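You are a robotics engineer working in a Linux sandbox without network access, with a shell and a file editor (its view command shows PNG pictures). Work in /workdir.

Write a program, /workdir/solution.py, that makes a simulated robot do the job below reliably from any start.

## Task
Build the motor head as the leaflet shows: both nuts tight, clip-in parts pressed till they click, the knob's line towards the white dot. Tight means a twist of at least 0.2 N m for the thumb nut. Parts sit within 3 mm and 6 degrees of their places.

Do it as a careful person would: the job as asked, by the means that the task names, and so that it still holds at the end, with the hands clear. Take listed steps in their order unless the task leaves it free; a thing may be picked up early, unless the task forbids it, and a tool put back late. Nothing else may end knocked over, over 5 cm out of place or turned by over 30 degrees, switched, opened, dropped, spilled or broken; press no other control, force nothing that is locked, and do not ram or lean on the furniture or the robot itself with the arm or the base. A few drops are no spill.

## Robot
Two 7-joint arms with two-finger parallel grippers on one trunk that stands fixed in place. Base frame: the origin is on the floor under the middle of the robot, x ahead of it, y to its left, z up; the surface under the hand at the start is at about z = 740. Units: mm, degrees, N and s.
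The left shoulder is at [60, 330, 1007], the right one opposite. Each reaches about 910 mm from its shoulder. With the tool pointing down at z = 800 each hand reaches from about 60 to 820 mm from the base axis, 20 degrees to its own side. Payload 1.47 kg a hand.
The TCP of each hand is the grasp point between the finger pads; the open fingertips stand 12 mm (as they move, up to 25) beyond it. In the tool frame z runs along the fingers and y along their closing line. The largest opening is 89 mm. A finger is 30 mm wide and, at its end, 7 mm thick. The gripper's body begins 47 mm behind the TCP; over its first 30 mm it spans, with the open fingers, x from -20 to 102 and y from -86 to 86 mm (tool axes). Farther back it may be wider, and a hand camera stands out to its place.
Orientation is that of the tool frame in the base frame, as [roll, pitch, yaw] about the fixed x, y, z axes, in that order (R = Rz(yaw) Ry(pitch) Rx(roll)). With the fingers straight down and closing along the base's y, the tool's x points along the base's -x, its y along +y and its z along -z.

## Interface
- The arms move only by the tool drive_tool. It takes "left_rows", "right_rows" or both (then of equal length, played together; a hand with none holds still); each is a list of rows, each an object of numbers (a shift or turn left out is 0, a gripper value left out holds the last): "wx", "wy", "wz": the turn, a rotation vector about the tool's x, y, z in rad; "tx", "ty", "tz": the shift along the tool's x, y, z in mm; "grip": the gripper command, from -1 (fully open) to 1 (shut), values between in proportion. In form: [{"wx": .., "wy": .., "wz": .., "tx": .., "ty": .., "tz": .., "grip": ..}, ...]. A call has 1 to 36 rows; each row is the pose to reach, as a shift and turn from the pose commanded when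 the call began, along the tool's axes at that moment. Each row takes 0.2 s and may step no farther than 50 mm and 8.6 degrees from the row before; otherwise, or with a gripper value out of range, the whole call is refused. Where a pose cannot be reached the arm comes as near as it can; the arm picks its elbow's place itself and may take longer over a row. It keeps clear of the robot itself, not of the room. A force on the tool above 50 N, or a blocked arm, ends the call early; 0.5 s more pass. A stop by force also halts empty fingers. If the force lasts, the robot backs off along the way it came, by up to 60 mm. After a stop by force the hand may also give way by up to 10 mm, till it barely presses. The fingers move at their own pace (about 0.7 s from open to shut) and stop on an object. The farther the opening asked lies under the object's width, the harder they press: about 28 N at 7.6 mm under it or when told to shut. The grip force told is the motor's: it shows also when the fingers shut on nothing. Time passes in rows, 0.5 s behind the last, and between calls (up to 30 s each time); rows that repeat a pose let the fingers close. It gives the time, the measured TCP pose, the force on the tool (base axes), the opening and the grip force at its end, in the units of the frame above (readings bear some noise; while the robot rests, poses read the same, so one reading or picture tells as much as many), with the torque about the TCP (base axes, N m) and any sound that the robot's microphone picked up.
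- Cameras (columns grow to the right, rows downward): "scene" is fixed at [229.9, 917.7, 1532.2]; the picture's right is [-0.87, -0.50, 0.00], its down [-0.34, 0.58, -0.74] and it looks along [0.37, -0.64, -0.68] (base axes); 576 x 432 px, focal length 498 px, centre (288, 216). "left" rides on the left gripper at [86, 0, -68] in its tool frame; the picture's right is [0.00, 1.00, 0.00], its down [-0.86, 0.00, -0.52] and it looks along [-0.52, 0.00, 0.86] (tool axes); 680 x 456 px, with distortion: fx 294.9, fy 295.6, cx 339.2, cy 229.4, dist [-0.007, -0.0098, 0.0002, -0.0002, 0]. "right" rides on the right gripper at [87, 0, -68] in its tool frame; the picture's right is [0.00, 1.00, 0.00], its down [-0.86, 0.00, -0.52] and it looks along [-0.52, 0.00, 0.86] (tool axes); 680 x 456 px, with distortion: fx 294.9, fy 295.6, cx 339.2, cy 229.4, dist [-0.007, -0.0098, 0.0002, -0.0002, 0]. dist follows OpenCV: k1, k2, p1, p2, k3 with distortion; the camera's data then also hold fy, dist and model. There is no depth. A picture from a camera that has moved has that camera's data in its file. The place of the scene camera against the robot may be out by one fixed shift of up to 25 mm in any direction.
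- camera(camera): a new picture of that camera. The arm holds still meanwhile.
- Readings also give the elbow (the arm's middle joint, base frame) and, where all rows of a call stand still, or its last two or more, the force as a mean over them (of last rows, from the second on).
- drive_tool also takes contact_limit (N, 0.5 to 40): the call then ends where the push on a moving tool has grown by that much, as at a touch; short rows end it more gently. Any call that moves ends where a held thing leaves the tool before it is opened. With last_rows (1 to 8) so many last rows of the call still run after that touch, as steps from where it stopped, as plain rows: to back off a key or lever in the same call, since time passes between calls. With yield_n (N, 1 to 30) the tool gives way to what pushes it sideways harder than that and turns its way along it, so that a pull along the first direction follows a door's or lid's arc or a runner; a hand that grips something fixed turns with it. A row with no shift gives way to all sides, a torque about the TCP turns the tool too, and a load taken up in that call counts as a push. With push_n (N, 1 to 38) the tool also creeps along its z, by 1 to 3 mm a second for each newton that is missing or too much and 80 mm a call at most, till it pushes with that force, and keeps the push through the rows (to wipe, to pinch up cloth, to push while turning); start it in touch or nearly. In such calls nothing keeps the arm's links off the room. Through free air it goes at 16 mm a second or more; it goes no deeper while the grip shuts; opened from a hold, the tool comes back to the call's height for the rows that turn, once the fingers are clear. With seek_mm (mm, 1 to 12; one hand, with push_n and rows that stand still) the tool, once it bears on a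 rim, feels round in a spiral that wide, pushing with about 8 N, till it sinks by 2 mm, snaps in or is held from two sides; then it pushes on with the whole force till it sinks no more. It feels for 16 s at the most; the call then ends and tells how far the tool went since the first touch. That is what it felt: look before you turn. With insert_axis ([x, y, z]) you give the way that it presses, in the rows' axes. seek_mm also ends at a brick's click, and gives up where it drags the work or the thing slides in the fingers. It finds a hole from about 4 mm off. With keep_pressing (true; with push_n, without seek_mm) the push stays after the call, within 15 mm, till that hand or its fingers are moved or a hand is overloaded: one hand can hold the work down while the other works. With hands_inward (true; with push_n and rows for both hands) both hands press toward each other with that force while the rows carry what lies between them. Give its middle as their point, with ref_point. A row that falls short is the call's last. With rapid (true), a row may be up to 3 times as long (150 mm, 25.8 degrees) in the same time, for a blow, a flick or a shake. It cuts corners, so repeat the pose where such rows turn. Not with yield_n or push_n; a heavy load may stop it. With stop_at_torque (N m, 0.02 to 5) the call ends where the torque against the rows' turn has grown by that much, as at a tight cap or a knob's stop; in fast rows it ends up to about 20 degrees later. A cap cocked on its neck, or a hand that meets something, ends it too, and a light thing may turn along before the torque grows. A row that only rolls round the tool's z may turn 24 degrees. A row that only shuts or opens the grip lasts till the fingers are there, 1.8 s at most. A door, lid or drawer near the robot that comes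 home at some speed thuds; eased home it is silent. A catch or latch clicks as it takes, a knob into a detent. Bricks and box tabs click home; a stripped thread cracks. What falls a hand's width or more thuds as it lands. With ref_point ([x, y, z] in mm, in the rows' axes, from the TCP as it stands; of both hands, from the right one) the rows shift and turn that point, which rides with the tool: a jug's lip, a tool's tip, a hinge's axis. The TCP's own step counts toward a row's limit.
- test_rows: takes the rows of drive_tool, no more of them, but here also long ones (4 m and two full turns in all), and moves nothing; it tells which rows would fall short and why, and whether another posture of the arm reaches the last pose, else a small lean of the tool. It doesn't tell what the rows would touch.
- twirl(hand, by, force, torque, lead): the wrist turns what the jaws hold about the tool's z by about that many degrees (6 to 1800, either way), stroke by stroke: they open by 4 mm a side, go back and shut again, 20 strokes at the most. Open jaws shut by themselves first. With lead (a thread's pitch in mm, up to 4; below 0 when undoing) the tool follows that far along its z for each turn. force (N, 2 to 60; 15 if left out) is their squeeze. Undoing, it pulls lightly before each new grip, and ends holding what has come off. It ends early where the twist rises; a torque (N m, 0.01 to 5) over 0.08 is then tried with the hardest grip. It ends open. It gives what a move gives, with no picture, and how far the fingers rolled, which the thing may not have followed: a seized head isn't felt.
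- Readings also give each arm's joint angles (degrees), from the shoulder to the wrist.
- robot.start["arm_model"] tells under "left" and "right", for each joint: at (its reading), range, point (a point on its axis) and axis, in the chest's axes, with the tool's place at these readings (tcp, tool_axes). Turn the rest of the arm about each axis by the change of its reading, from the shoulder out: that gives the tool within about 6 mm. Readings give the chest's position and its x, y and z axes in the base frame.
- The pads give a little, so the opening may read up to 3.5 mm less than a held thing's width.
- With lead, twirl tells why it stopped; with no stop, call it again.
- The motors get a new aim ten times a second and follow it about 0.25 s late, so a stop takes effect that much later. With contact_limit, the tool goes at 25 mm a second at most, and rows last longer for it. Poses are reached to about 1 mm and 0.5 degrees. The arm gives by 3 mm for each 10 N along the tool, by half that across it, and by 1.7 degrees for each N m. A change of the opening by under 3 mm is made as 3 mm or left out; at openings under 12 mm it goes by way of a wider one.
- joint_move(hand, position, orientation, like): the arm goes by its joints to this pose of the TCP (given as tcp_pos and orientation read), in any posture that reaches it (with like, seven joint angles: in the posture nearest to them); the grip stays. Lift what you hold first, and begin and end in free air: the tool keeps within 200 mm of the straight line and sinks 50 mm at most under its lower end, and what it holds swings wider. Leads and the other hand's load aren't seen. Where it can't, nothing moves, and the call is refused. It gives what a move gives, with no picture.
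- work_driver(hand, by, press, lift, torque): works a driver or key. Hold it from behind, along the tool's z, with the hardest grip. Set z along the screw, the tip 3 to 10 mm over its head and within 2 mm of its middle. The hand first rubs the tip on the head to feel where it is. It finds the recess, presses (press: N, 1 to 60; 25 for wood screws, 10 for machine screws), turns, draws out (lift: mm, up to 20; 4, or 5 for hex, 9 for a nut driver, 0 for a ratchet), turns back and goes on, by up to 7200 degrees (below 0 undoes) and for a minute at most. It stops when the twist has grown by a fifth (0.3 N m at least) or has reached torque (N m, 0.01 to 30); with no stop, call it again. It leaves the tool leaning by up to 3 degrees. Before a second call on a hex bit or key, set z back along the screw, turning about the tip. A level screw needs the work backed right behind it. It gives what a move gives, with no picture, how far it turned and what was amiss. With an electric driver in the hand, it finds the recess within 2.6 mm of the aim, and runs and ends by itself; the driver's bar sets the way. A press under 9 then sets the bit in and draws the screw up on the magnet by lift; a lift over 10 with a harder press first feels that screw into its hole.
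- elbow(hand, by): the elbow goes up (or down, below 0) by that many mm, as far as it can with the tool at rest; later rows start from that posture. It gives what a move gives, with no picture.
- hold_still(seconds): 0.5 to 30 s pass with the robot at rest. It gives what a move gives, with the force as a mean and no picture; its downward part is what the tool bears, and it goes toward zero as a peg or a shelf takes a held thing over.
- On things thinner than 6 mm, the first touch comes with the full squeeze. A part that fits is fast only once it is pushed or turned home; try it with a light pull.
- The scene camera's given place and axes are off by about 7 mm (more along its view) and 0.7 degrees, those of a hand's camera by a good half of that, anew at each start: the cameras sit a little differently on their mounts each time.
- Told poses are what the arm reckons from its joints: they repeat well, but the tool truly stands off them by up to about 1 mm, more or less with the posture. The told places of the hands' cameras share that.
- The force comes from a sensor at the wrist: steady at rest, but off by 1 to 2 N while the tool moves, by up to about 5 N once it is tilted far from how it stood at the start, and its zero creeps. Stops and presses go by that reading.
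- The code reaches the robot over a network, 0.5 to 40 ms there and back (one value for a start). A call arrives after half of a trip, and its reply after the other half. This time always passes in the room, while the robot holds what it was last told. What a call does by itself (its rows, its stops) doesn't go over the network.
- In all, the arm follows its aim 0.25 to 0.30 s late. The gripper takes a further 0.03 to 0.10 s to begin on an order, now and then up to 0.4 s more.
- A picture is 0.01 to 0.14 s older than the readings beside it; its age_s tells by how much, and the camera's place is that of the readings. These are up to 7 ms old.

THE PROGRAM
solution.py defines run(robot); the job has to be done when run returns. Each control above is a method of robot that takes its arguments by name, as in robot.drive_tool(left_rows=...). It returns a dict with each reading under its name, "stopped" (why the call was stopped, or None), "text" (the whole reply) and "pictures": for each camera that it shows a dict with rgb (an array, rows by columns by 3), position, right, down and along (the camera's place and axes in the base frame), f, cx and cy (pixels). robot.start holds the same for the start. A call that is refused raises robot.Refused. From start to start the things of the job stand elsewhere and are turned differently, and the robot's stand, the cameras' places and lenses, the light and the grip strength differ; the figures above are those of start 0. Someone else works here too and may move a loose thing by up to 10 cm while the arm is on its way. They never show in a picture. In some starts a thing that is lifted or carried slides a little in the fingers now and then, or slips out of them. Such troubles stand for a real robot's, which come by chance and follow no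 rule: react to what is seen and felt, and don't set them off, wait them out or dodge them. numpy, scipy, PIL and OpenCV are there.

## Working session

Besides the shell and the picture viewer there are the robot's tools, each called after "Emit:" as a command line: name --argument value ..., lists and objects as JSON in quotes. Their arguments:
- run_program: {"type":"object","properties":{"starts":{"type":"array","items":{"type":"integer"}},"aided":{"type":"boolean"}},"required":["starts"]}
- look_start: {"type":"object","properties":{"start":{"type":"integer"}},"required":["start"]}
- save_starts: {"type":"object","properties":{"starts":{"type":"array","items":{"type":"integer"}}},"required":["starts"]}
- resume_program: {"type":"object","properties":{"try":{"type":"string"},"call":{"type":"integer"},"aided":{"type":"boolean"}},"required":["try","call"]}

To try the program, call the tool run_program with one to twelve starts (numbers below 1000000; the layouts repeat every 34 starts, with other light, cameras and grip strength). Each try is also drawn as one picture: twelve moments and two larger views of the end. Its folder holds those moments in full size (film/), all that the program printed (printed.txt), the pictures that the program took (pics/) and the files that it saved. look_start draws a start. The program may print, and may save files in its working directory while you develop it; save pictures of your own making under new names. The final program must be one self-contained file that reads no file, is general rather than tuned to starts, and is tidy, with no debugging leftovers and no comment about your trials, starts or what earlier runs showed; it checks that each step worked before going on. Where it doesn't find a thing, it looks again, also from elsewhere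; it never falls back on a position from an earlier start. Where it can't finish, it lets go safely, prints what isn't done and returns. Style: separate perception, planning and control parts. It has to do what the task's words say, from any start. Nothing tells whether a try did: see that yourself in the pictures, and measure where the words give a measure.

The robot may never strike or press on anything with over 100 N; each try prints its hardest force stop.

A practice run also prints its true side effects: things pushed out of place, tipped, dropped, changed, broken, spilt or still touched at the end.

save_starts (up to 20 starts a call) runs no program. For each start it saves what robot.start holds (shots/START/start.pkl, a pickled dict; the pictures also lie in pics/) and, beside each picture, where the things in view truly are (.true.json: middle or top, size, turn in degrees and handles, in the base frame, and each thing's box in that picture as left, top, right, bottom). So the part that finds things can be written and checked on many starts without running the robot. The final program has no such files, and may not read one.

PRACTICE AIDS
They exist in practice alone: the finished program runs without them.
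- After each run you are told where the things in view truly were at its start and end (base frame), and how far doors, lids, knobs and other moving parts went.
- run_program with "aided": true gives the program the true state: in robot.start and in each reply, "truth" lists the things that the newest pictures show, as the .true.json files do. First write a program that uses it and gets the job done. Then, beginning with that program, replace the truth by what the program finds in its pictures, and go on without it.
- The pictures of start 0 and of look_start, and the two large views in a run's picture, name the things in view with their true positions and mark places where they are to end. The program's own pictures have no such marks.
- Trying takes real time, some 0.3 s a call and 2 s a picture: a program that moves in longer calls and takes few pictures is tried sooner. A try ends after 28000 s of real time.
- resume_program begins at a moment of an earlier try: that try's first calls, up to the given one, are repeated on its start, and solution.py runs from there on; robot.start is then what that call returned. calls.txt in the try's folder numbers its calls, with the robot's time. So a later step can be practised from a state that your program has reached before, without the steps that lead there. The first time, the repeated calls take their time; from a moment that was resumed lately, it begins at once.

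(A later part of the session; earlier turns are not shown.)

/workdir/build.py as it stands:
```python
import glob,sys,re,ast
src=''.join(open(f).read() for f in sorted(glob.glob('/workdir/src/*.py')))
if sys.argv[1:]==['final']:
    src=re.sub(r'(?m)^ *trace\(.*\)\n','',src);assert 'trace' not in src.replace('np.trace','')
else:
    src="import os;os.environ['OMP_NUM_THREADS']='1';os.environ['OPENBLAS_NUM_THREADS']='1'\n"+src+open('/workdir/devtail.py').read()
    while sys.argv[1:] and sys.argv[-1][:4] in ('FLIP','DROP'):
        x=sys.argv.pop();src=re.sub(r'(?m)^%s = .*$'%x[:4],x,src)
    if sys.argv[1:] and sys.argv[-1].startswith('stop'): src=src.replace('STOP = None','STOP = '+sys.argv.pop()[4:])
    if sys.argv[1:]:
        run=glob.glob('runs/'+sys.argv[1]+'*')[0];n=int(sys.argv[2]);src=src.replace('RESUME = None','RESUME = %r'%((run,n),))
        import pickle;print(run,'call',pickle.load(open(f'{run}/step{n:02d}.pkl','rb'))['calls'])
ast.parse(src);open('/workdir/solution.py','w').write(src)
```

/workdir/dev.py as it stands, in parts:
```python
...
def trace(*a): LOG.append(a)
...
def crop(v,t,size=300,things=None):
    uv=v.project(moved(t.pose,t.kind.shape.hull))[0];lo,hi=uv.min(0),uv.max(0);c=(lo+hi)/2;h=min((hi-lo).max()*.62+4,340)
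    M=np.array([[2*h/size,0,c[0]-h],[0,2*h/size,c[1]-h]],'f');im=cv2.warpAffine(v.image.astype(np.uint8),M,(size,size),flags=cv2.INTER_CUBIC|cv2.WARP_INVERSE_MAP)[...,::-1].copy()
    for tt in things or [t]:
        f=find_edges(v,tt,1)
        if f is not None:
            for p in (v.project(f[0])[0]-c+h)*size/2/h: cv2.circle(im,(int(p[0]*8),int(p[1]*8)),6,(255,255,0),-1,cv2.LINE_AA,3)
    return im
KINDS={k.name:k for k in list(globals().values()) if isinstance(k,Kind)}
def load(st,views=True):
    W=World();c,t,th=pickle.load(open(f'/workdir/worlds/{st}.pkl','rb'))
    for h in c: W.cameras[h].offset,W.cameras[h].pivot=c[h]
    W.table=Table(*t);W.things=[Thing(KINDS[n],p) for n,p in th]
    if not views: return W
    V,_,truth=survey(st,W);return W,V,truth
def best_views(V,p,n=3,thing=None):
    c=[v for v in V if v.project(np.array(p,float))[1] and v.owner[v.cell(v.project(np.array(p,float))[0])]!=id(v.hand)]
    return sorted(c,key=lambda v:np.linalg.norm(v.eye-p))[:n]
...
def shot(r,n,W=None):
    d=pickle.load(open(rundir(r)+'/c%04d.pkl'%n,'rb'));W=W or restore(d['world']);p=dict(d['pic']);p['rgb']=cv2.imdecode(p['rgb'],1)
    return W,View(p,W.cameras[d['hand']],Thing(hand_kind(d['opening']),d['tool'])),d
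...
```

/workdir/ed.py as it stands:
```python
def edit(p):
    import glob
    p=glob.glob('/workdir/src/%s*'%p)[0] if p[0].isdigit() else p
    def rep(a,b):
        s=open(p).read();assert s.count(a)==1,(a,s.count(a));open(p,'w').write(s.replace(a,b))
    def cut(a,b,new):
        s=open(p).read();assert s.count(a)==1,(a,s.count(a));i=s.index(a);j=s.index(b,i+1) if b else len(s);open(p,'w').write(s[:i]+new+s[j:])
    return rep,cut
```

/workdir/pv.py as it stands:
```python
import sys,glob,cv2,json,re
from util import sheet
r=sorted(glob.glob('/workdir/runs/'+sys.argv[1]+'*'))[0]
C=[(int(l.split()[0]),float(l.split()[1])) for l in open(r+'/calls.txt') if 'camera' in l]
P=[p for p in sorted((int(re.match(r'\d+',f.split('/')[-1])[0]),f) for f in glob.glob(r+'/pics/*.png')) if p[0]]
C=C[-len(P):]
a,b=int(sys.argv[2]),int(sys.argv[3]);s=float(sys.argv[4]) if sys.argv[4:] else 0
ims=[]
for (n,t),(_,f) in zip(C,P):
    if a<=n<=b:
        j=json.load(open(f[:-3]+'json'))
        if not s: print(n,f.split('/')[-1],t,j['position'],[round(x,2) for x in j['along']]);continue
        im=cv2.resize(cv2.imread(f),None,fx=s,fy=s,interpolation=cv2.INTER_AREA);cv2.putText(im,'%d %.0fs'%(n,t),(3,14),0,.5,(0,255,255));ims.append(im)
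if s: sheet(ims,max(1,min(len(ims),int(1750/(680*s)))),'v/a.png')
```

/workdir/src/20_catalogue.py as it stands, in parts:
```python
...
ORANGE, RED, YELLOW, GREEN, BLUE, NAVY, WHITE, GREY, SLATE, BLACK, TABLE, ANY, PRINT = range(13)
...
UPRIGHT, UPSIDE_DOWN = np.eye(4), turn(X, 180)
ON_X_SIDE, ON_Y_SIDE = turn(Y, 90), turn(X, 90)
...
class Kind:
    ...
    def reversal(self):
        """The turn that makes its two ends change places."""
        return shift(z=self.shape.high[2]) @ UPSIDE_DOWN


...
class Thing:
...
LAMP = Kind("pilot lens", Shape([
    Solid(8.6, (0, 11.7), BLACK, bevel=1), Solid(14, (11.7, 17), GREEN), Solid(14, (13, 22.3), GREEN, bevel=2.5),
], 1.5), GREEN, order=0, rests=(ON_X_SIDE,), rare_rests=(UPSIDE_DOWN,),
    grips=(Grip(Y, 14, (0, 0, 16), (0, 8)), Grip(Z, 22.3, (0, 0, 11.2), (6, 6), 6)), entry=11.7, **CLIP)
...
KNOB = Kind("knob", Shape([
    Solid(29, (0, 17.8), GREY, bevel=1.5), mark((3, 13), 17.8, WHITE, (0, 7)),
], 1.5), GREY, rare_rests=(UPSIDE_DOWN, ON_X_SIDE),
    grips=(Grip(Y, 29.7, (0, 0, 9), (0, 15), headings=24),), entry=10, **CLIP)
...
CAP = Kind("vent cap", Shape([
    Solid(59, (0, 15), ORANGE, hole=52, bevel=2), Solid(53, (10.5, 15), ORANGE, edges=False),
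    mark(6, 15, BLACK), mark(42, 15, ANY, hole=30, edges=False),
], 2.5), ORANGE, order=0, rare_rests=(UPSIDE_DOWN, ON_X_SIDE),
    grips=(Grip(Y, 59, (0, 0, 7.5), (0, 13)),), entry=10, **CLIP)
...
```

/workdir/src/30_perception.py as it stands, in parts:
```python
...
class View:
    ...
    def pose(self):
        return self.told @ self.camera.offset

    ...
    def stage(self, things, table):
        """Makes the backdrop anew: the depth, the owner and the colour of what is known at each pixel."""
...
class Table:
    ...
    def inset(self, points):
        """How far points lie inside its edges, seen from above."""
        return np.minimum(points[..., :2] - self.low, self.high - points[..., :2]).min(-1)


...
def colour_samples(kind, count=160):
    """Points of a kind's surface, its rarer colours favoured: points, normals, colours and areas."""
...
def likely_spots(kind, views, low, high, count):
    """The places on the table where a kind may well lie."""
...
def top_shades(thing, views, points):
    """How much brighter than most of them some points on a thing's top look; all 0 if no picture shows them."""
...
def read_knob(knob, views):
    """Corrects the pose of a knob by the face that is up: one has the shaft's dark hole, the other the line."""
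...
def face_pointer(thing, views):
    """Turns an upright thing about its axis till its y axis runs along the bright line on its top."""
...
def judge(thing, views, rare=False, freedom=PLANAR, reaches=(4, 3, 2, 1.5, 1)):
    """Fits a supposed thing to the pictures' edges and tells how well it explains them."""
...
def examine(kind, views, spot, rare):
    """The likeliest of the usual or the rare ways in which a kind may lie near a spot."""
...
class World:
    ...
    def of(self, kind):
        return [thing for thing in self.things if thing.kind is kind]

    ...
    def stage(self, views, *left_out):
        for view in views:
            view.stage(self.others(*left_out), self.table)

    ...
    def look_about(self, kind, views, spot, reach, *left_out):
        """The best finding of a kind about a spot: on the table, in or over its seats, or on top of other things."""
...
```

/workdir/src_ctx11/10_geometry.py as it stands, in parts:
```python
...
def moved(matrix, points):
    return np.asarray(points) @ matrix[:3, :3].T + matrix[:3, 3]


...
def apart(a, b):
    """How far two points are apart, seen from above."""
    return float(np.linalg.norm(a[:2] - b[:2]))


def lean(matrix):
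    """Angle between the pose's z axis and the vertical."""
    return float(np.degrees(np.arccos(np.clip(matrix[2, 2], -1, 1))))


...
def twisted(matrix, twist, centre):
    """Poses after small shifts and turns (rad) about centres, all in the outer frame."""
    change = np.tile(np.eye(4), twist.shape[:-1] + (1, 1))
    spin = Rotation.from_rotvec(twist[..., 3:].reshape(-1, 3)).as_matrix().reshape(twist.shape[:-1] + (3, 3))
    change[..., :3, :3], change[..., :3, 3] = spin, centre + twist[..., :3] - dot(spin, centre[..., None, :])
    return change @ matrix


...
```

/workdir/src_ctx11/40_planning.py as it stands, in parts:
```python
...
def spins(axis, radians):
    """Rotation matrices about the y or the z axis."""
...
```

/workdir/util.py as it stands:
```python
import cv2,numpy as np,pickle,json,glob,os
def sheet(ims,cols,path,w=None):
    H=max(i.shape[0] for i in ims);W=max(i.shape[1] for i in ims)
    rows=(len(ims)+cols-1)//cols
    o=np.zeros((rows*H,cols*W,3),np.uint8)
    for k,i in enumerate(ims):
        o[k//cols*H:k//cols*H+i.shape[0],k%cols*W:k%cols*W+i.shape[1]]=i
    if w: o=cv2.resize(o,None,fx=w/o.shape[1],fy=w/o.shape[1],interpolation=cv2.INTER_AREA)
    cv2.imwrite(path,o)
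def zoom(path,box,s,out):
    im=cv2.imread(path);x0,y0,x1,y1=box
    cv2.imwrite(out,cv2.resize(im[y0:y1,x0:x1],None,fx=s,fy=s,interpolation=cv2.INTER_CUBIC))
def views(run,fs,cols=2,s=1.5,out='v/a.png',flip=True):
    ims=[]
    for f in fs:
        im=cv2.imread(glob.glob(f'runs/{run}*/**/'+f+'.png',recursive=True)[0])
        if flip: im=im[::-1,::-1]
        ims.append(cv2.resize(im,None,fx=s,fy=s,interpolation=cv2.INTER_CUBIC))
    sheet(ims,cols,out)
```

```bash
cd /workdir && ./py - <<'E'
from ed import edit
rep,cut=edit('20')
rep("""    grips: tuple = ()
""","""    hollow: tuple = None     # on its underside alone, a ring looks darker than another: their radii, and by how much
    grips: tuple = ()
""")
rep("""], 1.5), GREY, rare_rests=(UPSIDE_DOWN, ON_X_SIDE),""","""], 1.5), GREY, rare_rests=(UPSIDE_DOWN, ON_X_SIDE), hollow=(1, 9, 0.4),""")
rep("""], 2.5), ORANGE, order=0, rare_rests=(UPSIDE_DOWN, ON_X_SIDE),""","""], 2.5), ORANGE, order=0, rare_rests=(UPSIDE_DOWN, ON_X_SIDE), hollow=(23.5, 27.3, 0.2),""")
rep,cut=edit('30')
cut("def read_knob(knob, views):","def face_pointer",'''def read_face(thing, views):
    """Corrects the pose of a flat-lying part by the face that is up, and that of the knob by its line too."""
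    kind = thing.kind
    if not kind.hollow or abs(lean(thing.pose) - 90) < 60:
        return
    *radii, darker = kind.hollow
    upright = Thing(kind, thing.pose @ kind.reversal() if lean(thing.pose) > 90 else thing.pose)
    rings = np.array(radii)[:, None, None] * spins("z", np.radians(np.arange(0, 360, 15.0)))[..., 1]
    contrast = np.median(np.subtract(*top_shades(upright, views, rings)))
    trace("knob", contrast)
    if contrast < -darker:
        thing.pose = upright.pose @ kind.reversal()
    elif contrast:
        if kind is KNOB:
            face_pointer(upright, views)
        thing.pose = upright.pose


''')
rep("""    if thing.kind is KNOB and abs(lean(thing.pose) - 90) > 60:
        read_knob(thing, views)
""","""    read_face(thing, views)
""")
rep,cut=edit('60')
rep("read_knob(part, [view])","read_face(part, [view])")
E
cat > t_cap2.py <<'E'
from dev import *
for kind,ns,c in ((CAP,(1130,1132,1134),(505,521)),(CAP,(1175,1177,1179),(554,556)),(CAP,(1103,1105,1107),(505,522))):
    W,v,d=shot('041',ns[0]);V=[v]+[shot('041',n,W)[1] for n in ns[1:]];c=np.array([*c,740.])
    W.things=[t for t in W.things if t.kind is not kind]
    for lo in ((),(None,)):
        f=W.look_about(kind,V,c,60,*lo)
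        print(ns,f and (f.thing.centre,'lean %.0f q%.1f s%.2f w%.0f'%(lean(f.thing.pose),f.quality,f.support,f.weight)))
W,V,truth=load(43);L=W.of(LAMP)[0];W.stage(V)
sheet([crop(v,L,300) for v in best_views(V,L.centre,4)],4,'v/a.png')
E
./py t_cap2.py; ./py t_knob.py 2>&1 | cut -c1-200; awk '/FLIPPED call 1141/,/call 1171/' runs/041_start79/log.txt | cut -c1-170 | tail -22
```

```text
(1130, 1132, 1134) (array([504.33, 520.42, 747.5 ]), 'lean 180 q6.3 s0.78 w60848')
(1130, 1132, 1134) (array([504.33, 520.42, 747.5 ]), 'lean 180 q6.3 s0.78 w60848')
(1175, 1177, 1179) (array([554.12, 555.61, 747.5 ]), 'lean 180 q6.4 s0.82 w53847')
(1175, 1177, 1179) (array([554.12, 555.61, 747.5 ]), 'lean 180 q6.4 s0.82 w53847')
(1103, 1105, 1107) (array([505.18, 522.38, 769.5 ]), 'lean 90 q5.3 s0.81 w31175')
(1103, 1105, 1107) (array([505.18, 522.38, 769.5 ]), 'lean 90 q5.3 s0.81 w31175')
runs/034_start92 0.05@372 0.07@313 0.04@369 0.04@389 0.15@267 0.04@152 0.04@121 0.05@121 0.03@148 0.04@260 0.08@262 0.16@261 0.02@142 0.02@151 0.16@121 0.16@121 0.01@148 0.03@216 0.03@201
runs/034_start93 0.26@383 0.35@319 0.12@401 0.07@407 0.17@267 0.10@152 0.09@121 0.09@121 0.02@148 -0.00@135 -0.00@134 0.13@318 0.01@120 0.02@106
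runs/034_start95 0.29@339 0.24@413 0.03@270 0.17@409 0.02@266 0.01@151 0.06@121 0.07@121 0.03@148 0.05@291 -0.00@241 0.10@254
runs/034_start97 0.16@319 0.21@201 0.04@224 0.05@355 0.08@337 0.06@338 0.04@285 0.06@403 0.04@301 0.08@259 0.01@142 0.04@412 0.05@265 0.05@151 0.13@121 0.11@121 0.06@152 0.16@189 0.19@189 0.02@123 0.0
runs/034_start98 0.00@313 -0.01@195 0.12@314 0.14@344 0.02@378 0.01@350 0.00@343 0.06@380 0.03@385 0.12@266 0.06@153 0.11@121 0.08@121 -0.00@147 -0.01@135 -0.00@133 -0.01@216 -0.01@201
runs/034_start99 0.35@350 0.39@246 0.14@300 0.30@380 0.22@359 0.20@278 0.27@171
runs/035_start73 0.07@275 0.02@204 0.00@294 -0.01@209 0.19@382 0.23@290 0.20@409 0.07@315 0.16@357 0.03@334 0.00@311 0.03@372 0.06@389 0.07@332 0.03@307 0.01@298 0.01@266 -0.01@152 0.12@121 0.11@121 0
runs/035_start76 0.01@391 0.02@301 0.01@411 0.00@393 -0.01@277 0.01@265 0.05@153 0.07@121 0.10@121 0.00@148 0.17@188 0.25@187 -0.00@259 -0.01@122 -0.00@108
runs/035_start79 0.20@314 0.19@244 0.00@270 0.01@200 0.14@308 0.05@217 0.07@409 0.12@396 0.08@267 0.06@152 0.09@122 0.11@122 -0.02@152 0.12@171 0.11@170 -0.02@120 0.02@105
runs/035_start84 0.03@356 0.03@308 0.10@329 0.01@255 0.05@407 0.10@391 0.22@320 0.11@233 0.14@414 0.19@267 0.03@152 0.02@121 0.02@121 0.02@152 0.00@188 -0.00@188 0.00@216 -0.01@201
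runs/035_start86 0.06@386 0.07@378 -0.02@311 0.05@374 0.08@399 0.17@368 0.05@322 0.22@390 0.02@384 0.01@315 -0.00@228 0.01@267 0.01@152 0.11@121 0.12@121 -0.00@150 -0.01@139 -0.02@137 0.00@120 0.00@10
runs/035_start87 0.01@147 0.05@366 0.30@257 0.39@149 0.07@303 0.02@228 0.18@305 0.17@320 0.06@354 0.01@130 0.07@290 -0.00@220 0.06@283 -0.00@180 0.05@254 0.04@128 0.09@377 0.02@377 0.28@318 0.38@233 0
(988, 990, 992) [594.48 467.78 748.9 ] 179.99999829245272 q4.9 s0.89 [np.float64(-1.45), np.float64(-1.45)]
(994,) [594.43 467.5  748.9 ] 179.99999809090409 q4.7 s0.90 [np.float64(-1.59)]
(996,) [594.1  467.53 748.9 ] 179.9999979086902 q4.5 s0.77 [np.float64(-1.69)]
(1025, 1027) [504.45 -10.9  748.9 ] 179.9999979086902 q4.6 s0.95 [np.float64(-1.54), np.float64(-1.54)]
(1029,) [504.79 -10.5  748.9 ] 179.9999979086902 q4.6 s0.90 [np.float64(-1.33)]
(1031,) [504.94 -10.75 748.9 ] 179.99999774112726 q4.2 s0.79 [np.float64(-1.51)]
(1054, 1056, 1058) [508.48 -15.28 748.9 ] 179.99999914622634 q4.6 s0.92 [np.float64(-1.48), np.float64(-1.48)]
(1064,) [508.88 -15.4  748.9 ] 179.99999914622634 q4.7 s0.90 [np.float64(-1.37)]
(1068,) [508.81 -14.75 748.9 ] 179.99999879258172 q5.1 s0.79 [np.float64(-1.37)]
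  #1155 2728s l joint dq2 p[586.1 501.3 951.3] F[ 0.7 -0.4 -0.5] w58.7 g27.7  
  #1156 2736s l drive 35r tx=-137.70 tz=79.50 contact_limit=6 p[585.6 501.2 791.7] F[ 0.  -0.5 -0.6] w58.7 g27.8  
  #1157 2738s l drive 8r tx=-16.45 tz=9.50 contact_limit=3 p[585.7 501.2 773.1] F[ 0.  -0.3 -0.4] w58.7 g27.9  
  #1158 2739s l drive 16r tx=-14.72 tz=8.50 contact_limit=3 p[585.6 501.4 769.1] F[ 0.2 -0.4  0.1] w58.7 g28.0 STOP 
 set down 1.5
  #1159 2740s l drive 2r grip=-0.55  p[585.6 501.4 769.1] F[ 0.2 -0.5 -0.5] w68.8 g0.0  
  #1160 2742s l drive 6r tx=21.65 tz=-12.50  p[585.4 501.2 794. ] F[ 0.2 -0.6 -0.6] w68.8 g0.1  
  #1161 2745s l drive 9r tx=131.50 ty=-0.39 tz=-75.65  p[585.6 501.  946. ] F[ 0.1 -0.6 -0.6] w68.8 g0.1  
  #1162 2746s l drive 2r grip=-1.00  p[585.6 501.1 945.8] F[-0.1 -0.6 -0.5] w88.7 g0.0  
  #1163 2748s l joint dq1 p[632.6 485.9 986.7] F[ 0.  -0.3 -0.5] w88.7 g0.1  
  #1164 camera
  #1165 2750s l joint dq0 p[555.7 553.7 994.1] F[ 0.6 -0.3 -0.3] w88.7 g0.1  
  #1166 camera
  #1167 2752s l joint dq8 p[539.2 417.  969.9] F[ 0.1 -0.3 -0.5] w88.7 g0.0  
  #1168 camera
 track vent cap q4.4 s0.46 d[-13.08  35.56   0.  ] r[ 0.    0.   10.92] i149_vent_cap
TRANSFER vent cap [561.92 555.56 769.5 ] lean 90 left tilt 30>60 w59 to cover
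  #1169 2757s l joint dq2 p[526.4 501.6 956.9] F[ 0.  -0.4 -0.5] w88.7 g0.1  
  #1170 2758s l joint dq2 p[553.6 565.2 941.3] F[ 0.3 -0.5 -0.7] w88.7 g0.1  
  #1171 camera
 gone? vent cap 710 432
SETBACK the vent cap has been moved call 1171
```

View /workdir/v/a.png

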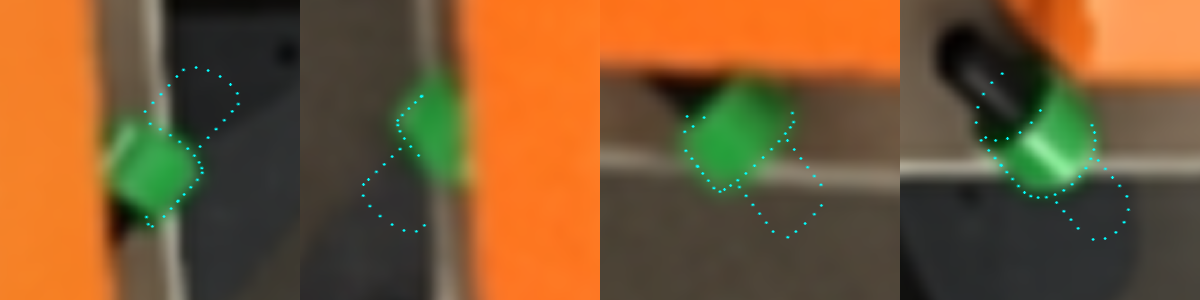

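```bash
cd /workdir && ./py - <<'E'
from dev import *
W,V,truth=load(43);L=W.of(LAMP)[0];W.things.remove(L);W.stage(V);print(W.table)
for sp in likely_spots(LAMP,V,W.table.low,np.minimum(W.table.high,(980,1e9)),5)[:2]:
  for r in (False,True):
    for f in examine(LAMP,V,sp,r): print(f.thing.centre,f.thing.pose[:3,2],'q%.1f s%.2f w%.0f px%.0f'%(f.quality,f.support,f.weight,f.pixels),W.table.inset(moved(f.thing.pose,LAMP.shape.hull)).min(),W.table.inset(f.thing.centre))
for st in range(34,68):
    W=load(st,False);print(st,[(t.kind.name,round(float(W.table.inset(t.centre))),round(float(W.table.inset(moved(t.pose,t.kind.shape.hull)).min()))) for t in W.things if t.kind.grips and W.table.inset(moved(t.pose,t.kind.shape.hull)).min()<3],end='; ')
E
ls -d runs/*start43 runs/*start77; grep -hE "^(TRANSFER|SETBACK)" runs/03*_start43/log.txt | grep -E "lens|handle" | cut -c1-150
```

```text
Table(low=array([ 377., -396.]), high=array([1136.,  954.]))
[379.87  51.07 747.  ] [0.82 0.58 0.  ] q4.0 s0.67 w3177 px803 -8.707155405003846 2.8741169163103564
[379.41  52.58 747.  ] [-0.77 -0.64  0.  ] q0.6 s0.42 w-760 px916 -10.640429340986827 2.4084328105459463
[384.72  54.07 751.15] [-0. -0. -1.] q2.5 s0.58 w1111 px667 0.7205337872948121 7.716394671778403
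[386.39  53.38 751.15] [ 0.  0. -1.] q2.1 s0.51 w769 px598 2.3981088058902174 9.393968087928783
34 []; 35 [('cord post', 12, -13)]; 36 [('handle', 37, -4), ('capacitor', 15, -4), ('cord post', 15, -9), ('thumb nut', 8, -5)]; 37 [('cord post', 21, 0)]; 38 [('rocker', 14, -3), ('pilot lens', 4, -6)]; 39 []; 40 [('speed board', 37, -1), ('cord post', 18, 1), ('thumb nut', 14, 1), ('rocker', 14, -2), ('pilot lens', 8, -3)]; 41 [('handle', 12, -29)]; 42 [('handle', 19, -16)]; 43 [('cord post', 11, 2), ('pilot lens', 3, -8)]; 44 [('relay', 20, 2), ('cord post', 21, 3), ('pilot lens', 11, 1)]; 45 []; 46 [('capacitor', 0, -19)]; 47 [('cord post', 10, -3)]; 48 [('cord post', 10, -15), ('thumb nut', 12, -1)]; 49 [('cord post', 21, -5), ('cord post', 12, -9)]; 50 [('rocker', 16, -1)]; 51 [('speed board', 3, -34)]; 52 [('handle', 53, -18)]; 53 [('speed board', 11, -17)]; 54 [('cord post', 19, -5), ('thumb nut', 5, -8)]; 55 [('vent cap', 31, 2)]; 56 [('capacitor', 16, 0), ('thumb nut', 11, -2)]; 57 [('silencer', 29, 2), ('pilot lens', 10, -2)]; 58 [('thumb nut', 15, 1)]; 59 [('handle', 31, -23), ('thumb nut', 16, 3), ('pilot lens', 8, 1)]; 60 [('cord post', 11, 1)]; 61 [('handle', 36, 1), ('cord post', 19, -4), ('rocker', 16, -3), ('pilot lens', 4, -3)]; 62 [('capacitor', 10, -15), ('thumb nut', 14, 1), ('thumb nut', 16, 2)]; 63 [('cord post', 1, -25), ('rocker', 10, -7)]; 64 [('capacitor', 9, -14), ('rocker', 13, -4), ('pilot lens', 6, -5)]; 65 [('handle', 45, -10)]; 66 [('capacitor', 17, 1), ('rocker', 18, 1), ('pilot lens', 8, -1)]; 67 [('thumb nut', 11, -3), ('rocker', 19, 0)]; runs/012_start43
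runs/031_start43
runs/032_start43
TRANSFER pilot lens [380.52  50.26 747.  ] lean 90 right tilt 0>90 w14 to cover
SETBACK the pilot lens isn't seated call 731
TRANSFER pilot lens [539.9  291.18 888.05] lean 109 left tilt 5>15 w14 to table [509.66  24.43 747.  ]
TRANSFER pilot lens [500.  30. 747.] lean 90 right tilt 0>90 w14 to cover
SETBACK the pilot lens slipped out of the fingers call 784
TRANSFER pilot lens [534.15 105.4  747.  ] lean 90 right tilt 0>90 w14 to cover
TRANSFER pilot lens [380.38  50.38 747.  ] lean 90 right tilt 30>0 w22 to table [509.42 -19.66 747.  ]
TRANSFER pilot lens [379.6   49.58 747.  ] lean 90 right tilt 0>0 w22 to table [488.85 115.   747.  ]
SETBACK the hand met something on its way to the pilot lens call 707
TRANSFER pilot lens [387.98  57.35 747.  ] lean 90 left tilt 0>0 w22 to table [520.   -68.85 747.  ]
TRANSFER pilot lens [520. -80. 747.] lean 90 right tilt 0>90 w14 to cover
TRANSFER handle [434.7   -9.39 771.75] lean 0 left tilt 0>0 w26 to coverls: cannot access 'runs/*start77': No such file or directory
```

```bash
cd /workdir && ./py - <<'E'
from dev import *
for st in (43,38,40,44,57,59,61,64,66,34,35,36,37):
    W,V,truth=load(st);L=W.of(LAMP)[0];W.things.remove(L);W.stage(V)
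    if lean(L.pose)<45: continue
    out=[]
    for p in (L.pose,twisted(L.pose,np.r_[np.zeros(5),np.pi],moved(L.pose,np.array([0,0,17.])))):
        f=judge(Thing(LAMP,p),V);out.append('%s q%.1f s%.2f w%.0f px%.0f e%.0f'%(f.thing.centre,f.quality,f.support,f.weight,f.pixels,f.edges))
        sh=[v.shown.copy() for v in V]
        for v in V: v.shown=np.where((v.owner==0)&(v.shown==ANY)&(v.colours==BLACK),BLACK,v.shown)
        f=judge(Thing(LAMP,p),V);out.append('(dark w%.0f)'%f.weight)
        for v,s in zip(V,sh): v.shown=s
    print(st,*out)
E
```

```text
43 [380.01  50.72 747.  ] q3.9 s0.66 w3105 px803 e148 (dark w2830) [387.99  57.86 747.  ] q5.2 s0.91 w3777 px620 e103 (dark w3772)
38 [381.16 295.5  747.  ] q5.1 s0.88 w8603 px1686 e349 (dark w8462) [377.2  285.87 747.  ] q3.7 s0.69 w5266 px1760 e359 (dark w5151)
40 [385.34 109.87 747.  ] q5.6 s0.87 w8875 px1429 e240 (dark w8689) [392.97 102.78 747.  ] q4.3 s0.79 w5673 px1432 e216 (dark w5673)
44 [383.5  439.49 747.  ] q5.6 s0.89 w7901 px1248 e237 (dark w7846) [389.43 430.91 747.  ] q4.0 s0.73 w4762 px1291 e270 (dark w4762)
57 [382.87 308.38 747.  ] q5.5 s0.89 w9317 px1578 e309 (dark w9021) [392.96 305.38 747.  ] q4.3 s0.77 w5716 px1466 e270 (dark w5708)
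59 [384.98 213.27 747.  ] q5.2 s0.83 w7350 px1331 e247 (dark w7271) [386.82 202.73 747.  ] q3.5 s0.63 w4276 px1395 e271 (dark w4276)
61 [428.91 162.75 747.  ] q5.3 s0.84 w6502 px1108 e240 (dark w6266) [431.88 152.15 747.  ] q3.4 s0.66 w3238 px1125 e264 (dark w3238)
64 [431.47 390.84 747.  ] q5.6 s0.87 w9262 px1504 e329 (dark w8927) [441.17 386.38 747.  ] q3.5 s0.60 w4701 px1557 e379 (dark w4701)
66 [432.62 301.6  747.  ] q5.2 s0.85 w7284 px1296 e292 (dark w7187) [437.04 291.86 747.  ] q3.6 s0.65 w4192 px1320 e327 (dark w4192)
34 [483.58 437.05 747.  ] q5.4 s0.93 w9370 px1705 e448 (dark w9370) [472.93 434.63 747.  ] q3.7 s0.68 w5406 px1700 e425 (dark w5406)
35 [ 526.9  -135.22  747.  ] q5.3 s0.87 w10818 px1971 e504 (dark w10818) [ 530.57 -145.82  747.  ] q3.5 s0.61 w5822 px1979 e513 (dark w5822)
36 [513.94 412.14 747.  ] q5.2 s0.88 w9187 px1703 e441 (dark w9187) [517.33 401.92 747.  ] q3.7 s0.66 w5616 px1772 e480 (dark w5616)
37 [400.38 341.3  747.  ] q5.3 s0.90 w8452 px1534 e299 (dark w8452) [392.78 333.9  747.  ] q3.7 s0.65 w5096 px1595 e306 (dark w5096)
```

```bash
cd /workdir && ./py - <<'E'
from ed import edit
rep,cut=edit('30')
rep("""            about = twisted(first.pose, np.r_[np.zeros(5), np.pi], first.centre)
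            findings.append(judge(Thing(kind, about), views, rare))
    return findings
""","""            findings += [judge(Thing(kind, about), views, rare) for about in turned_about(first)]
    return findings
""")
rep("""def examine(kind, views, spot, rare):""",'''def turned_about(thing):
    """The poses of a thing after half a turn on the table: round its middle, and round that of its main colour."""
    points, _, colours, _ = colour_samples(thing.kind)
    coloured = moved(thing.pose, points[colours == thing.kind.colour].mean(0))
    pivots = [thing.centre] + [coloured] * int(apart(coloured, thing.centre) > 4)
    return [twisted(thing.pose, np.r_[np.zeros(5), np.pi], pivot) for pivot in pivots]


def examine(kind, views, spot, rare):''')
E
./py - <<'E'
from dev import *
for k in KINDS.values():
    p,_,c,_=colour_samples(k);print(k.name,(c==k.colour).sum(),(c==k.colour).any() and (p[c==k.colour].mean(0)-k.shape.centre).round(1))
E
```

```text
deck 88 [  4.1  13.4 -64.3]
cover 106 [ 1.7  0.4 -6.3]
rack 84 [-0.5 -0.6 -0.4]
leaflet 0 False
leaflet's foot 0 False
cord post 160 [-0.2  0.2  6.5]
speed board 57 [-0.   3.2  5.5]
capacitor 116 [ 0.  -0.6 -2. ]
relay 160 [ 0.4 -0.1  0. ]
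silencer 160 [ 0.1  0.8 -0.4]
exhaust filter 90 [ 0.4 -0.2  0. ]
gasket 160 [0.4 0.4 0. ]
motor 43 [9.7 2.9 8.5]
motor mount 160 [ 0.1 -0.8  0. ]
thumb nut 129 [ 0.1 -0.2  1.9]
pilot lens 94 [-0.   0.1  5.6]
rocker 61 [ 0.   0.  10.9]
knob 135 [ 0.1 -0.  -0.1]
air filter pad 160 [-0.3  1.1  0. ]
vent cap 109 [ 0.3 -1.5  1.2]
handle 160 [ 0.9  0.2 10.8]
```

```bash
cd /workdir && ./py - <<'E'
from ed import edit
rep,cut=edit('30')
rep("points[colours == thing.kind.colour].mean(0))","np.average(points, 0, (colours == thing.kind.colour) + 1e-6))")
E
(./py t_survey.py 43 35 40 50 55 57 > v/s1.txt 2>&1 &) ; ./py t_survey.py 38 61 63 64 66 67; sleep 20; cat v/s1.txt; ./py build.py final && ./py lint.py; cp solution.py final_042.py; awk 'length>125' solution.py | wc -l
```

```text
38 63 [] L0.78
61 72 [] L0.79
63 80 [] L0.88
64 62 [] L0.54
66 76 [] gasket q5.8 s0.75 l0 e3; exhaust filter q4.7 s0.80 l0 e3; motor mount q6.0 s0.82 l0 e3; L0.82; CHANGED motor 2
67 61 [] L0.81
43 59 [] L0.85
35 72 [] gasket q6.6 s0.91 l0 e3; silencer q3.2 s0.90 l0 e1; L0.91
40 66 [] L0.79
50 68 [] L0.86
55 67 [] speed board q3.4 s0.82 l0 e2; L0.89
57 71 [] vent cap q3.2 s0.90 l0 e-1; L0.90
unused def run
2907 131
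[]
6
```

Emit:
run_program --starts '[68,70,72,74,75,77]'

```text
start 68: the program ran to its end; ended at 2026 s after 850 calls; force stops 0; side effects: none; picture: runs/042_start68/film.png
truly, at the start (base frame, mm): head deck middle [606.0, 180.0, 818.0], turned -90.0 degrees; motor gasket middle [754.0, -288.0, 745.0], turned -37.0 degrees; built motor middle [680.0, -73.0, 796.0], turned 92.0 degrees; motor mount middle [646.0, -264.0, 747.0], turned -117.0 degrees; exhaust filter middle [510.0, -93.0, 770.0], turned 38.0 degrees; head cover middle [660.0, 585.0, 814.0], turned -179.0 degrees; air filter pad middle [473.0, 495.0, 747.0], turned -51.0 degrees; silencer block middle [475.0, -321.0, 773.0], turned 29.0 degrees; silencer block middle [611.0, -183.0, 773.0], turned -74.0 degrees; cord post middle [532.0, 409.0, 749.0], turned 167.0 degrees; cord post middle [395.0, 159.0, 749.0], turned 72.0 degrees; speed board middle [588.0, -53.0, 768.0], turned -90.0 degrees; round capacitor middle [487.0, -11.0, 751.0], turned -101.0 degrees; square relay middle [492.0, -165.0, 751.0], turned 164.0 degrees; thumb nut middle [604.0, 423.0, 749.0], turned -29.0 degrees; thumb nut middle [432.0, 51.0, 749.0], turned 19.0 degrees
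truly, at the end (base frame, mm): head deck middle [606.0, 180.0, 818.0], turned -90.0 degrees; head cover middle [607.0, 180.0, 822.0], turned -90.0 degrees; cord post middle [606.0, 324.0, 765.0], turned -119.0 degrees; cord post middle [606.0, 36.0, 765.0], turned 135.0 degrees; thumb nut middle [667.0, 241.0, 889.0], turned -70.0 degrees; thumb nut middle [667.0, 119.0, 889.0], turned -115.0 degrees; red rocker middle [547.0, 222.0, 878.0], turned 90.0 degrees; pilot lens middle [529.0, 180.0, 880.0], turned -135.0 degrees; speed knob middle [548.0, 136.0, 889.0], turned -90.0 degrees; air grille middle [607.0, 180.0, 894.0], turned 139.0 degrees; clip-in handle middle [607.0, 180.0, 904.0], turned 90.0 degrees
The motor head is built.

start 70: the program ran to its end; ended at 2459 s after 1020 calls; force stops 0; side effects: none; picture: runs/042_start70/film.png
truly, at the start (base frame, mm): head deck middle [656.0, 230.0, 818.0], turned -90.0 degrees; motor gasket middle [827.0, -218.0, 745.0], turned 112.0 degrees; built motor middle [718.0, -28.0, 796.0], turned -84.0 degrees; motor mount middle [473.0, 93.0, 747.0], turned -50.0 degrees; exhaust filter middle [598.0, -124.0, 770.0], turned 180.0 degrees; head cover middle [712.0, 591.0, 814.0], turned -83.0 degrees; air filter pad middle [532.0, 467.0, 747.0], turned -159.0 degrees; silencer block middle [592.0, 11.0, 773.0], turned 68.0 degrees; silencer block middle [690.0, -272.0, 773.0], turned -148.0 degrees; cord post middle [521.0, 550.0, 749.0], turned 82.0 degrees; cord post middle [440.0, 501.0, 749.0], turned 47.0 degrees; speed board middle [598.0, -187.0, 748.0], turned 175.0 degrees; round capacitor middle [440.0, 215.0, 751.0], turned 24.0 degrees; square relay middle [678.0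, -204.0, 751.0], turned -123.0 degrees; thumb nut middle [433.0, 283.0, 749.0], turned -90.0 degrees; thumb nut middle [455.0, -221.0, 749.0], turned -79.0 degrees
truly, at the end (base frame, mm): head deck middle [656.0, 230.0, 818.0], turned -90.0 degrees; head cover middle [656.0, 230.0, 822.0], turned -90.0 degrees; air filter pad middle [655.0, 230.0, 887.0], turned -7.0 degrees; silencer block middle [655.0, 143.0, 781.0], turned -90.0 degrees; cord post middle [656.0, 374.0, 765.0], turned -105.0 degrees; cord post middle [655.0, 86.0, 765.0], turned 103.0 degrees; thumb nut middle [717.0, 291.0, 889.0], turned 82.0 degrees; thumb nut middle [716.0, 169.0, 889.0], turned -105.0 degrees; red rocker middle [596.0, 272.0, 878.0], turned 90.0 degrees; pilot lens middle [578.0, 230.0, 880.0], turned 180.0 degrees; speed knob middle [598.0, 186.0, 889.0], turned -91.0 degrees; air grille middle [656.0, 230.0, 894.0], turned -104.0 degrees; clip-in handle middle [656.0, 230.0, 904.0], turned 90.0 degrees
Setback: the relay slipped out of the fingers.
Setback: the relay slipped out of the fingers.
Setback: the relay is upside down.
The motor head is built.

start 72: the program ran to its end; ended at 2301 s after 982 calls; force stops 0; side effects: none; picture: runs/042_start72/film.png
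truly, at the start (base frame, mm): head deck middle [592.0, 282.0, 818.0], turned -86.0 degrees; motor gasket middle [799.0, -130.0, 745.0], turned 112.0 degrees; built motor middle [700.0, 25.0, 796.0], turned -82.0 degrees; motor mount middle [549.0, -230.0, 747.0], turned -133.0 degrees; exhaust filter middle [521.0, -119.0, 770.0], turned -170.0 degrees; head cover middle [633.0, 714.0, 814.0], turned -176.0 degrees; air filter pad middle [501.0, 496.0, 747.0], turned 2.0 degrees; silencer block middle [489.0, -49.0, 773.0], turned -26.0 degrees; silencer block middle [627.0, -240.0, 773.0], turned -111.0 degrees; cord post middle [648.0, 542.0, 749.0], turned -21.0 degrees; cord post middle [581.0, 520.0, 749.0], turned -30.0 degrees; speed board middle [580.0, -18.0, 748.0], turned -80.0 degrees; round capacitor middle [503.0, 73.0, 751.0], turned 124.0 degrees; square relay middle [419.0, -158.0, 751.0], turned -150.0 degrees; thumb nut middle [418.0, 115.0, 749.0], turned -167.0 degrees; thumb nut middle [624.0, -129.0, 749.0], turned 46.0 degrees
truly, at the end (base frame, mm): head deck middle [592.0, 283.0, 818.0], turned -86.0 degrees; head cover middle [592.0, 284.0, 822.0], turned -86.0 degrees; cord post middle [602.0, 139.0, 765.0], turned -111.0 degrees; cord post middle [582.0, 426.0, 765.0], turned 18.0 degrees; thumb nut middle [648.0, 348.0, 889.0], turned 52.0 degrees; thumb nut middle [657.0, 226.0, 889.0], turned -19.0 degrees; red rocker middle [529.0, 322.0, 878.0], turned -87.0 degrees; pilot lens middle [514.0, 279.0, 880.0], turned -132.0 degrees; speed knob middle [537.0, 236.0, 889.0], turned -87.0 degrees; air grille middle [592.0, 284.0, 894.0], turned -81.0 degrees; clip-in handle middle [592.0, 284.0, 904.0], turned 94.0 degrees
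Setback: the relay is upside down.
Setback: the vent cap has been moved.
Setback: the handle has been moved.
Setback: the handle has been moved.
The motor head is built.

start 74: the program ran to its end; ended at 2618 s after 1070 calls; force stops 0; side effects: none; picture: runs/042_start74/film.png
truly, at the start (base frame, mm): head deck middle [638.0, 222.0, 818.0], turned -91.0 degrees; motor gasket middle [849.0, -140.0, 745.0], turned 79.0 degrees; built motor middle [692.0, -63.0, 796.0], turned -87.0 degrees; motor mount middle [683.0, -238.0, 747.0], turned -11.0 degrees; exhaust filter middle [562.0, -142.0, 770.0], turned -109.0 degrees; head cover middle [673.0, 591.0, 814.0], turned -171.0 degrees; air filter pad middle [446.0, 376.0, 747.0], turned 163.0 degrees; silencer block middle [524.0, -265.0, 773.0], turned 28.0 degrees; silencer block middle [496.0, -177.0, 773.0], turned -85.0 degrees; cord post middle [395.0, 244.0, 749.0], turned 80.0 degrees; cord post middle [552.0, -19.0, 749.0], turned 141.0 degrees; speed board middle [414.0, 27.0, 748.0], turned -70.0 degrees; round capacitor middle [502.0, -117.0, 751.0], turned 27.0 degrees; square relay middle [479.0, -28.0, 751.0], turned -99.0 degrees; thumb nut middle [419.0, 512.0, 749.0], turned 175.0 degrees; thumb nut middle [391.0, 182.0, 749.0], turned 33.0 degrees
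truly, at the end (base frame, mm): head deck middle [635.0, 223.0, 818.0], turned -93.0 degrees; head cover middle [635.0, 224.0, 822.0], turned -93.0 degrees; cord post middle [628.0, 79.0, 765.0], turned -167.0 degrees; thumb nut middle [693.0, 159.0, 889.0], turned -17.0 degrees; thumb nut middle [698.0, 281.0, 889.0], turned 159.0 degrees; red rocker middle [577.0, 269.0, 878.0], turned -93.0 degrees; pilot lens middle [557.0, 228.0, 880.0], turned 177.0 degrees; speed knob middle [575.0, 183.0, 889.0], turned -93.0 degrees; air grille middle [635.0, 224.0, 894.0], turned -150.0 degrees; clip-in handle middle [635.0, 224.0, 904.0], turned 87.0 degrees
Setback: the relay is upside down.
Setback: the thumb nut isn't where it was.
Setback: the knob has slid in the fingers.
Setback: the knob lies off its place.
The motor head is built.

start 75: the program ran to its end; ended at 2298 s after 994 calls; force stops 0; side effects: none; picture: runs/042_start75/film.png
truly, at the start (base frame, mm): head deck middle [627.0, 300.0, 818.0], turned -86.0 degrees; motor gasket middle [705.0, -120.0, 745.0], turned -90.0 degrees; built motor middle [689.0, 23.0, 796.0], turned -85.0 degrees; motor mount middle [748.0, -237.0, 747.0], turned 143.0 degrees; exhaust filter middle [604.0, -125.0, 770.0], turned 17.0 degrees; head cover middle [660.0, 685.0, 814.0], turned 95.0 degrees; air filter pad middle [440.0, 798.0, 747.0], turned -83.0 degrees; silencer block middle [513.0, -173.0, 773.0], turned 158.0 degrees; silencer block middle [518.0, -58.0, 773.0], turned -158.0 degrees; cord post middle [430.0, 364.0, 772.0], turned -90.0 degrees; cord post middle [469.0, 306.0, 749.0], turned -76.0 degrees; speed board middle [464.0, 100.0, 768.0], turned -99.0 degrees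; round capacitor middle [839.0, -198.0, 751.0], turned 78.0 degrees; square relay middle [463.0, -18.0, 751.0], turned 10.0 degrees; thumb nut middle [409.0, 503.0, 749.0], turned 175.0 degrees; thumb nut middle [532.0, 60.0, 749.0], turned 178.0 degrees
truly, at the end (base frame, mm): head deck middle [626.0, 304.0, 818.0], turned -88.0 degrees; built motor middle [625.0, 303.0, 814.0], turned -88.0 degrees; head cover middle [626.0, 303.0, 822.0], turned -87.0 degrees; air filter pad middle [627.0, 302.0, 887.0], turned -73.0 degrees; silencer block middle [623.0, 389.0, 781.0], turned 92.0 degrees; cord post middle [620.0, 447.0, 765.0], turned -73.0 degrees; cord post middle [632.0, 160.0, 765.0], turned -132.0 degrees; thumb nut middle [684.0, 367.0, 889.0], turned 176.0 degrees; thumb nut middle [689.0, 245.0, 889.0], turned 53.0 degrees; red rocker middle [564.0, 342.0, 878.0], turned -87.0 degrees; speed knob middle [570.0, 256.0, 889.0], turned -87.0 degrees; air grille middle [626.0, 303.0, 894.0], turned -67.0 degrees; clip-in handle middle [626.0, 303.0, 904.0], turned 93.0 degrees
Setback: the thumb nut has been moved.
Setback: the fingers didn't close on the silencer.
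Setback: the fingers didn't close on the rocker.
Setback: the knob slipped out of the fingers.
Setback: the knob lies off its place.
The motor head is built.

start 77: the program ran to its end; ended at 2207 s after 909 calls; force stops 0; side effects: none; picture: runs/042_start77/film.png
truly, at the start (base frame, mm): head deck middle [616.0, 291.0, 818.0], turned -86.0 degrees; motor gasket middle [882.0, -132.0, 745.0], turned -10.0 degrees; built motor middle [697.0, 22.0, 796.0], turned -84.0 degrees; motor mount middle [719.0, -100.0, 747.0], turned -104.0 degrees; exhaust filter middle [589.0, -34.0, 770.0], turned -105.0 degrees; head cover middle [702.0, 730.0, 814.0], turned -173.0 degrees; air filter pad middle [411.0, 545.0, 747.0], turned -101.0 degrees; silencer block middle [416.0, -183.0, 773.0], turned -33.0 degrees; silencer block middle [488.0, -217.0, 773.0], turned 27.0 degrees; cord post middle [388.0, 215.0, 749.0], turned 102.0 degrees; cord post middle [437.0, 113.0, 749.0], turned 27.0 degrees; speed board middle [722.0, -194.0, 748.0], turned -86.0 degrees; round capacitor middle [533.0, 82.0, 751.0], turned 19.0 degrees; square relay middle [500.0, -45.0, 751.0], turned -86.0 degrees; thumb nut middle [475.0, 536.0, 749.0], turned -149.0 degrees; thumb nut middle [400.0, 431.0, 749.0], turned -36.0 degrees
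truly, at the end (base frame, mm): head deck middle [616.0, 292.0, 818.0], turned -86.0 degrees; head cover middle [616.0, 292.0, 822.0], turned -86.0 degrees; cord post middle [606.0, 435.0, 765.0], turned 108.0 degrees; cord post middle [626.0, 148.0, 765.0], turned -141.0 degrees; thumb nut middle [673.0, 357.0, 889.0], turned 99.0 degrees; thumb nut middle [681.0, 235.0, 889.0], turned -148.0 degrees; red rocker middle [553.0, 330.0, 878.0], turned 94.0 degrees; pilot lens middle [538.0, 286.0, 880.0], turned -160.0 degrees; speed knob middle [561.0, 244.0, 889.0], turned -86.0 degrees; air grille middle [616.0, 292.0, 894.0], turned 122.0 degrees; clip-in handle middle [616.0, 292.0, 904.0], turned 94.0 degrees
Setback: the silencer has been moved.
Setback: the pilot lens slipped out of the fingers.
The motor head is built.
```

```bash
cd /workdir && cmp solution.py final_042.py; ./py pv.py 042_start75 925 1000 0.8; ./py pv.py 042_start75 925 1000 | cut -c1-80
```

```text
949 1013_left.png 2228.8 [269.3, -136.5, 958.0] [0.87, -0.1, -0.48]
951 1015_left.png 2235.3 [269.5, -137.2, 834.7] [0.87, -0.1, -0.48]
964 1028_left.png 2254.4 [581.6, 371.4, 1069.5] [0.49, 0.02, -0.87]
966 1030_left.png 2257.3 [580.9, 372.2, 1049.2] [0.49, 0.02, -0.87]
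```

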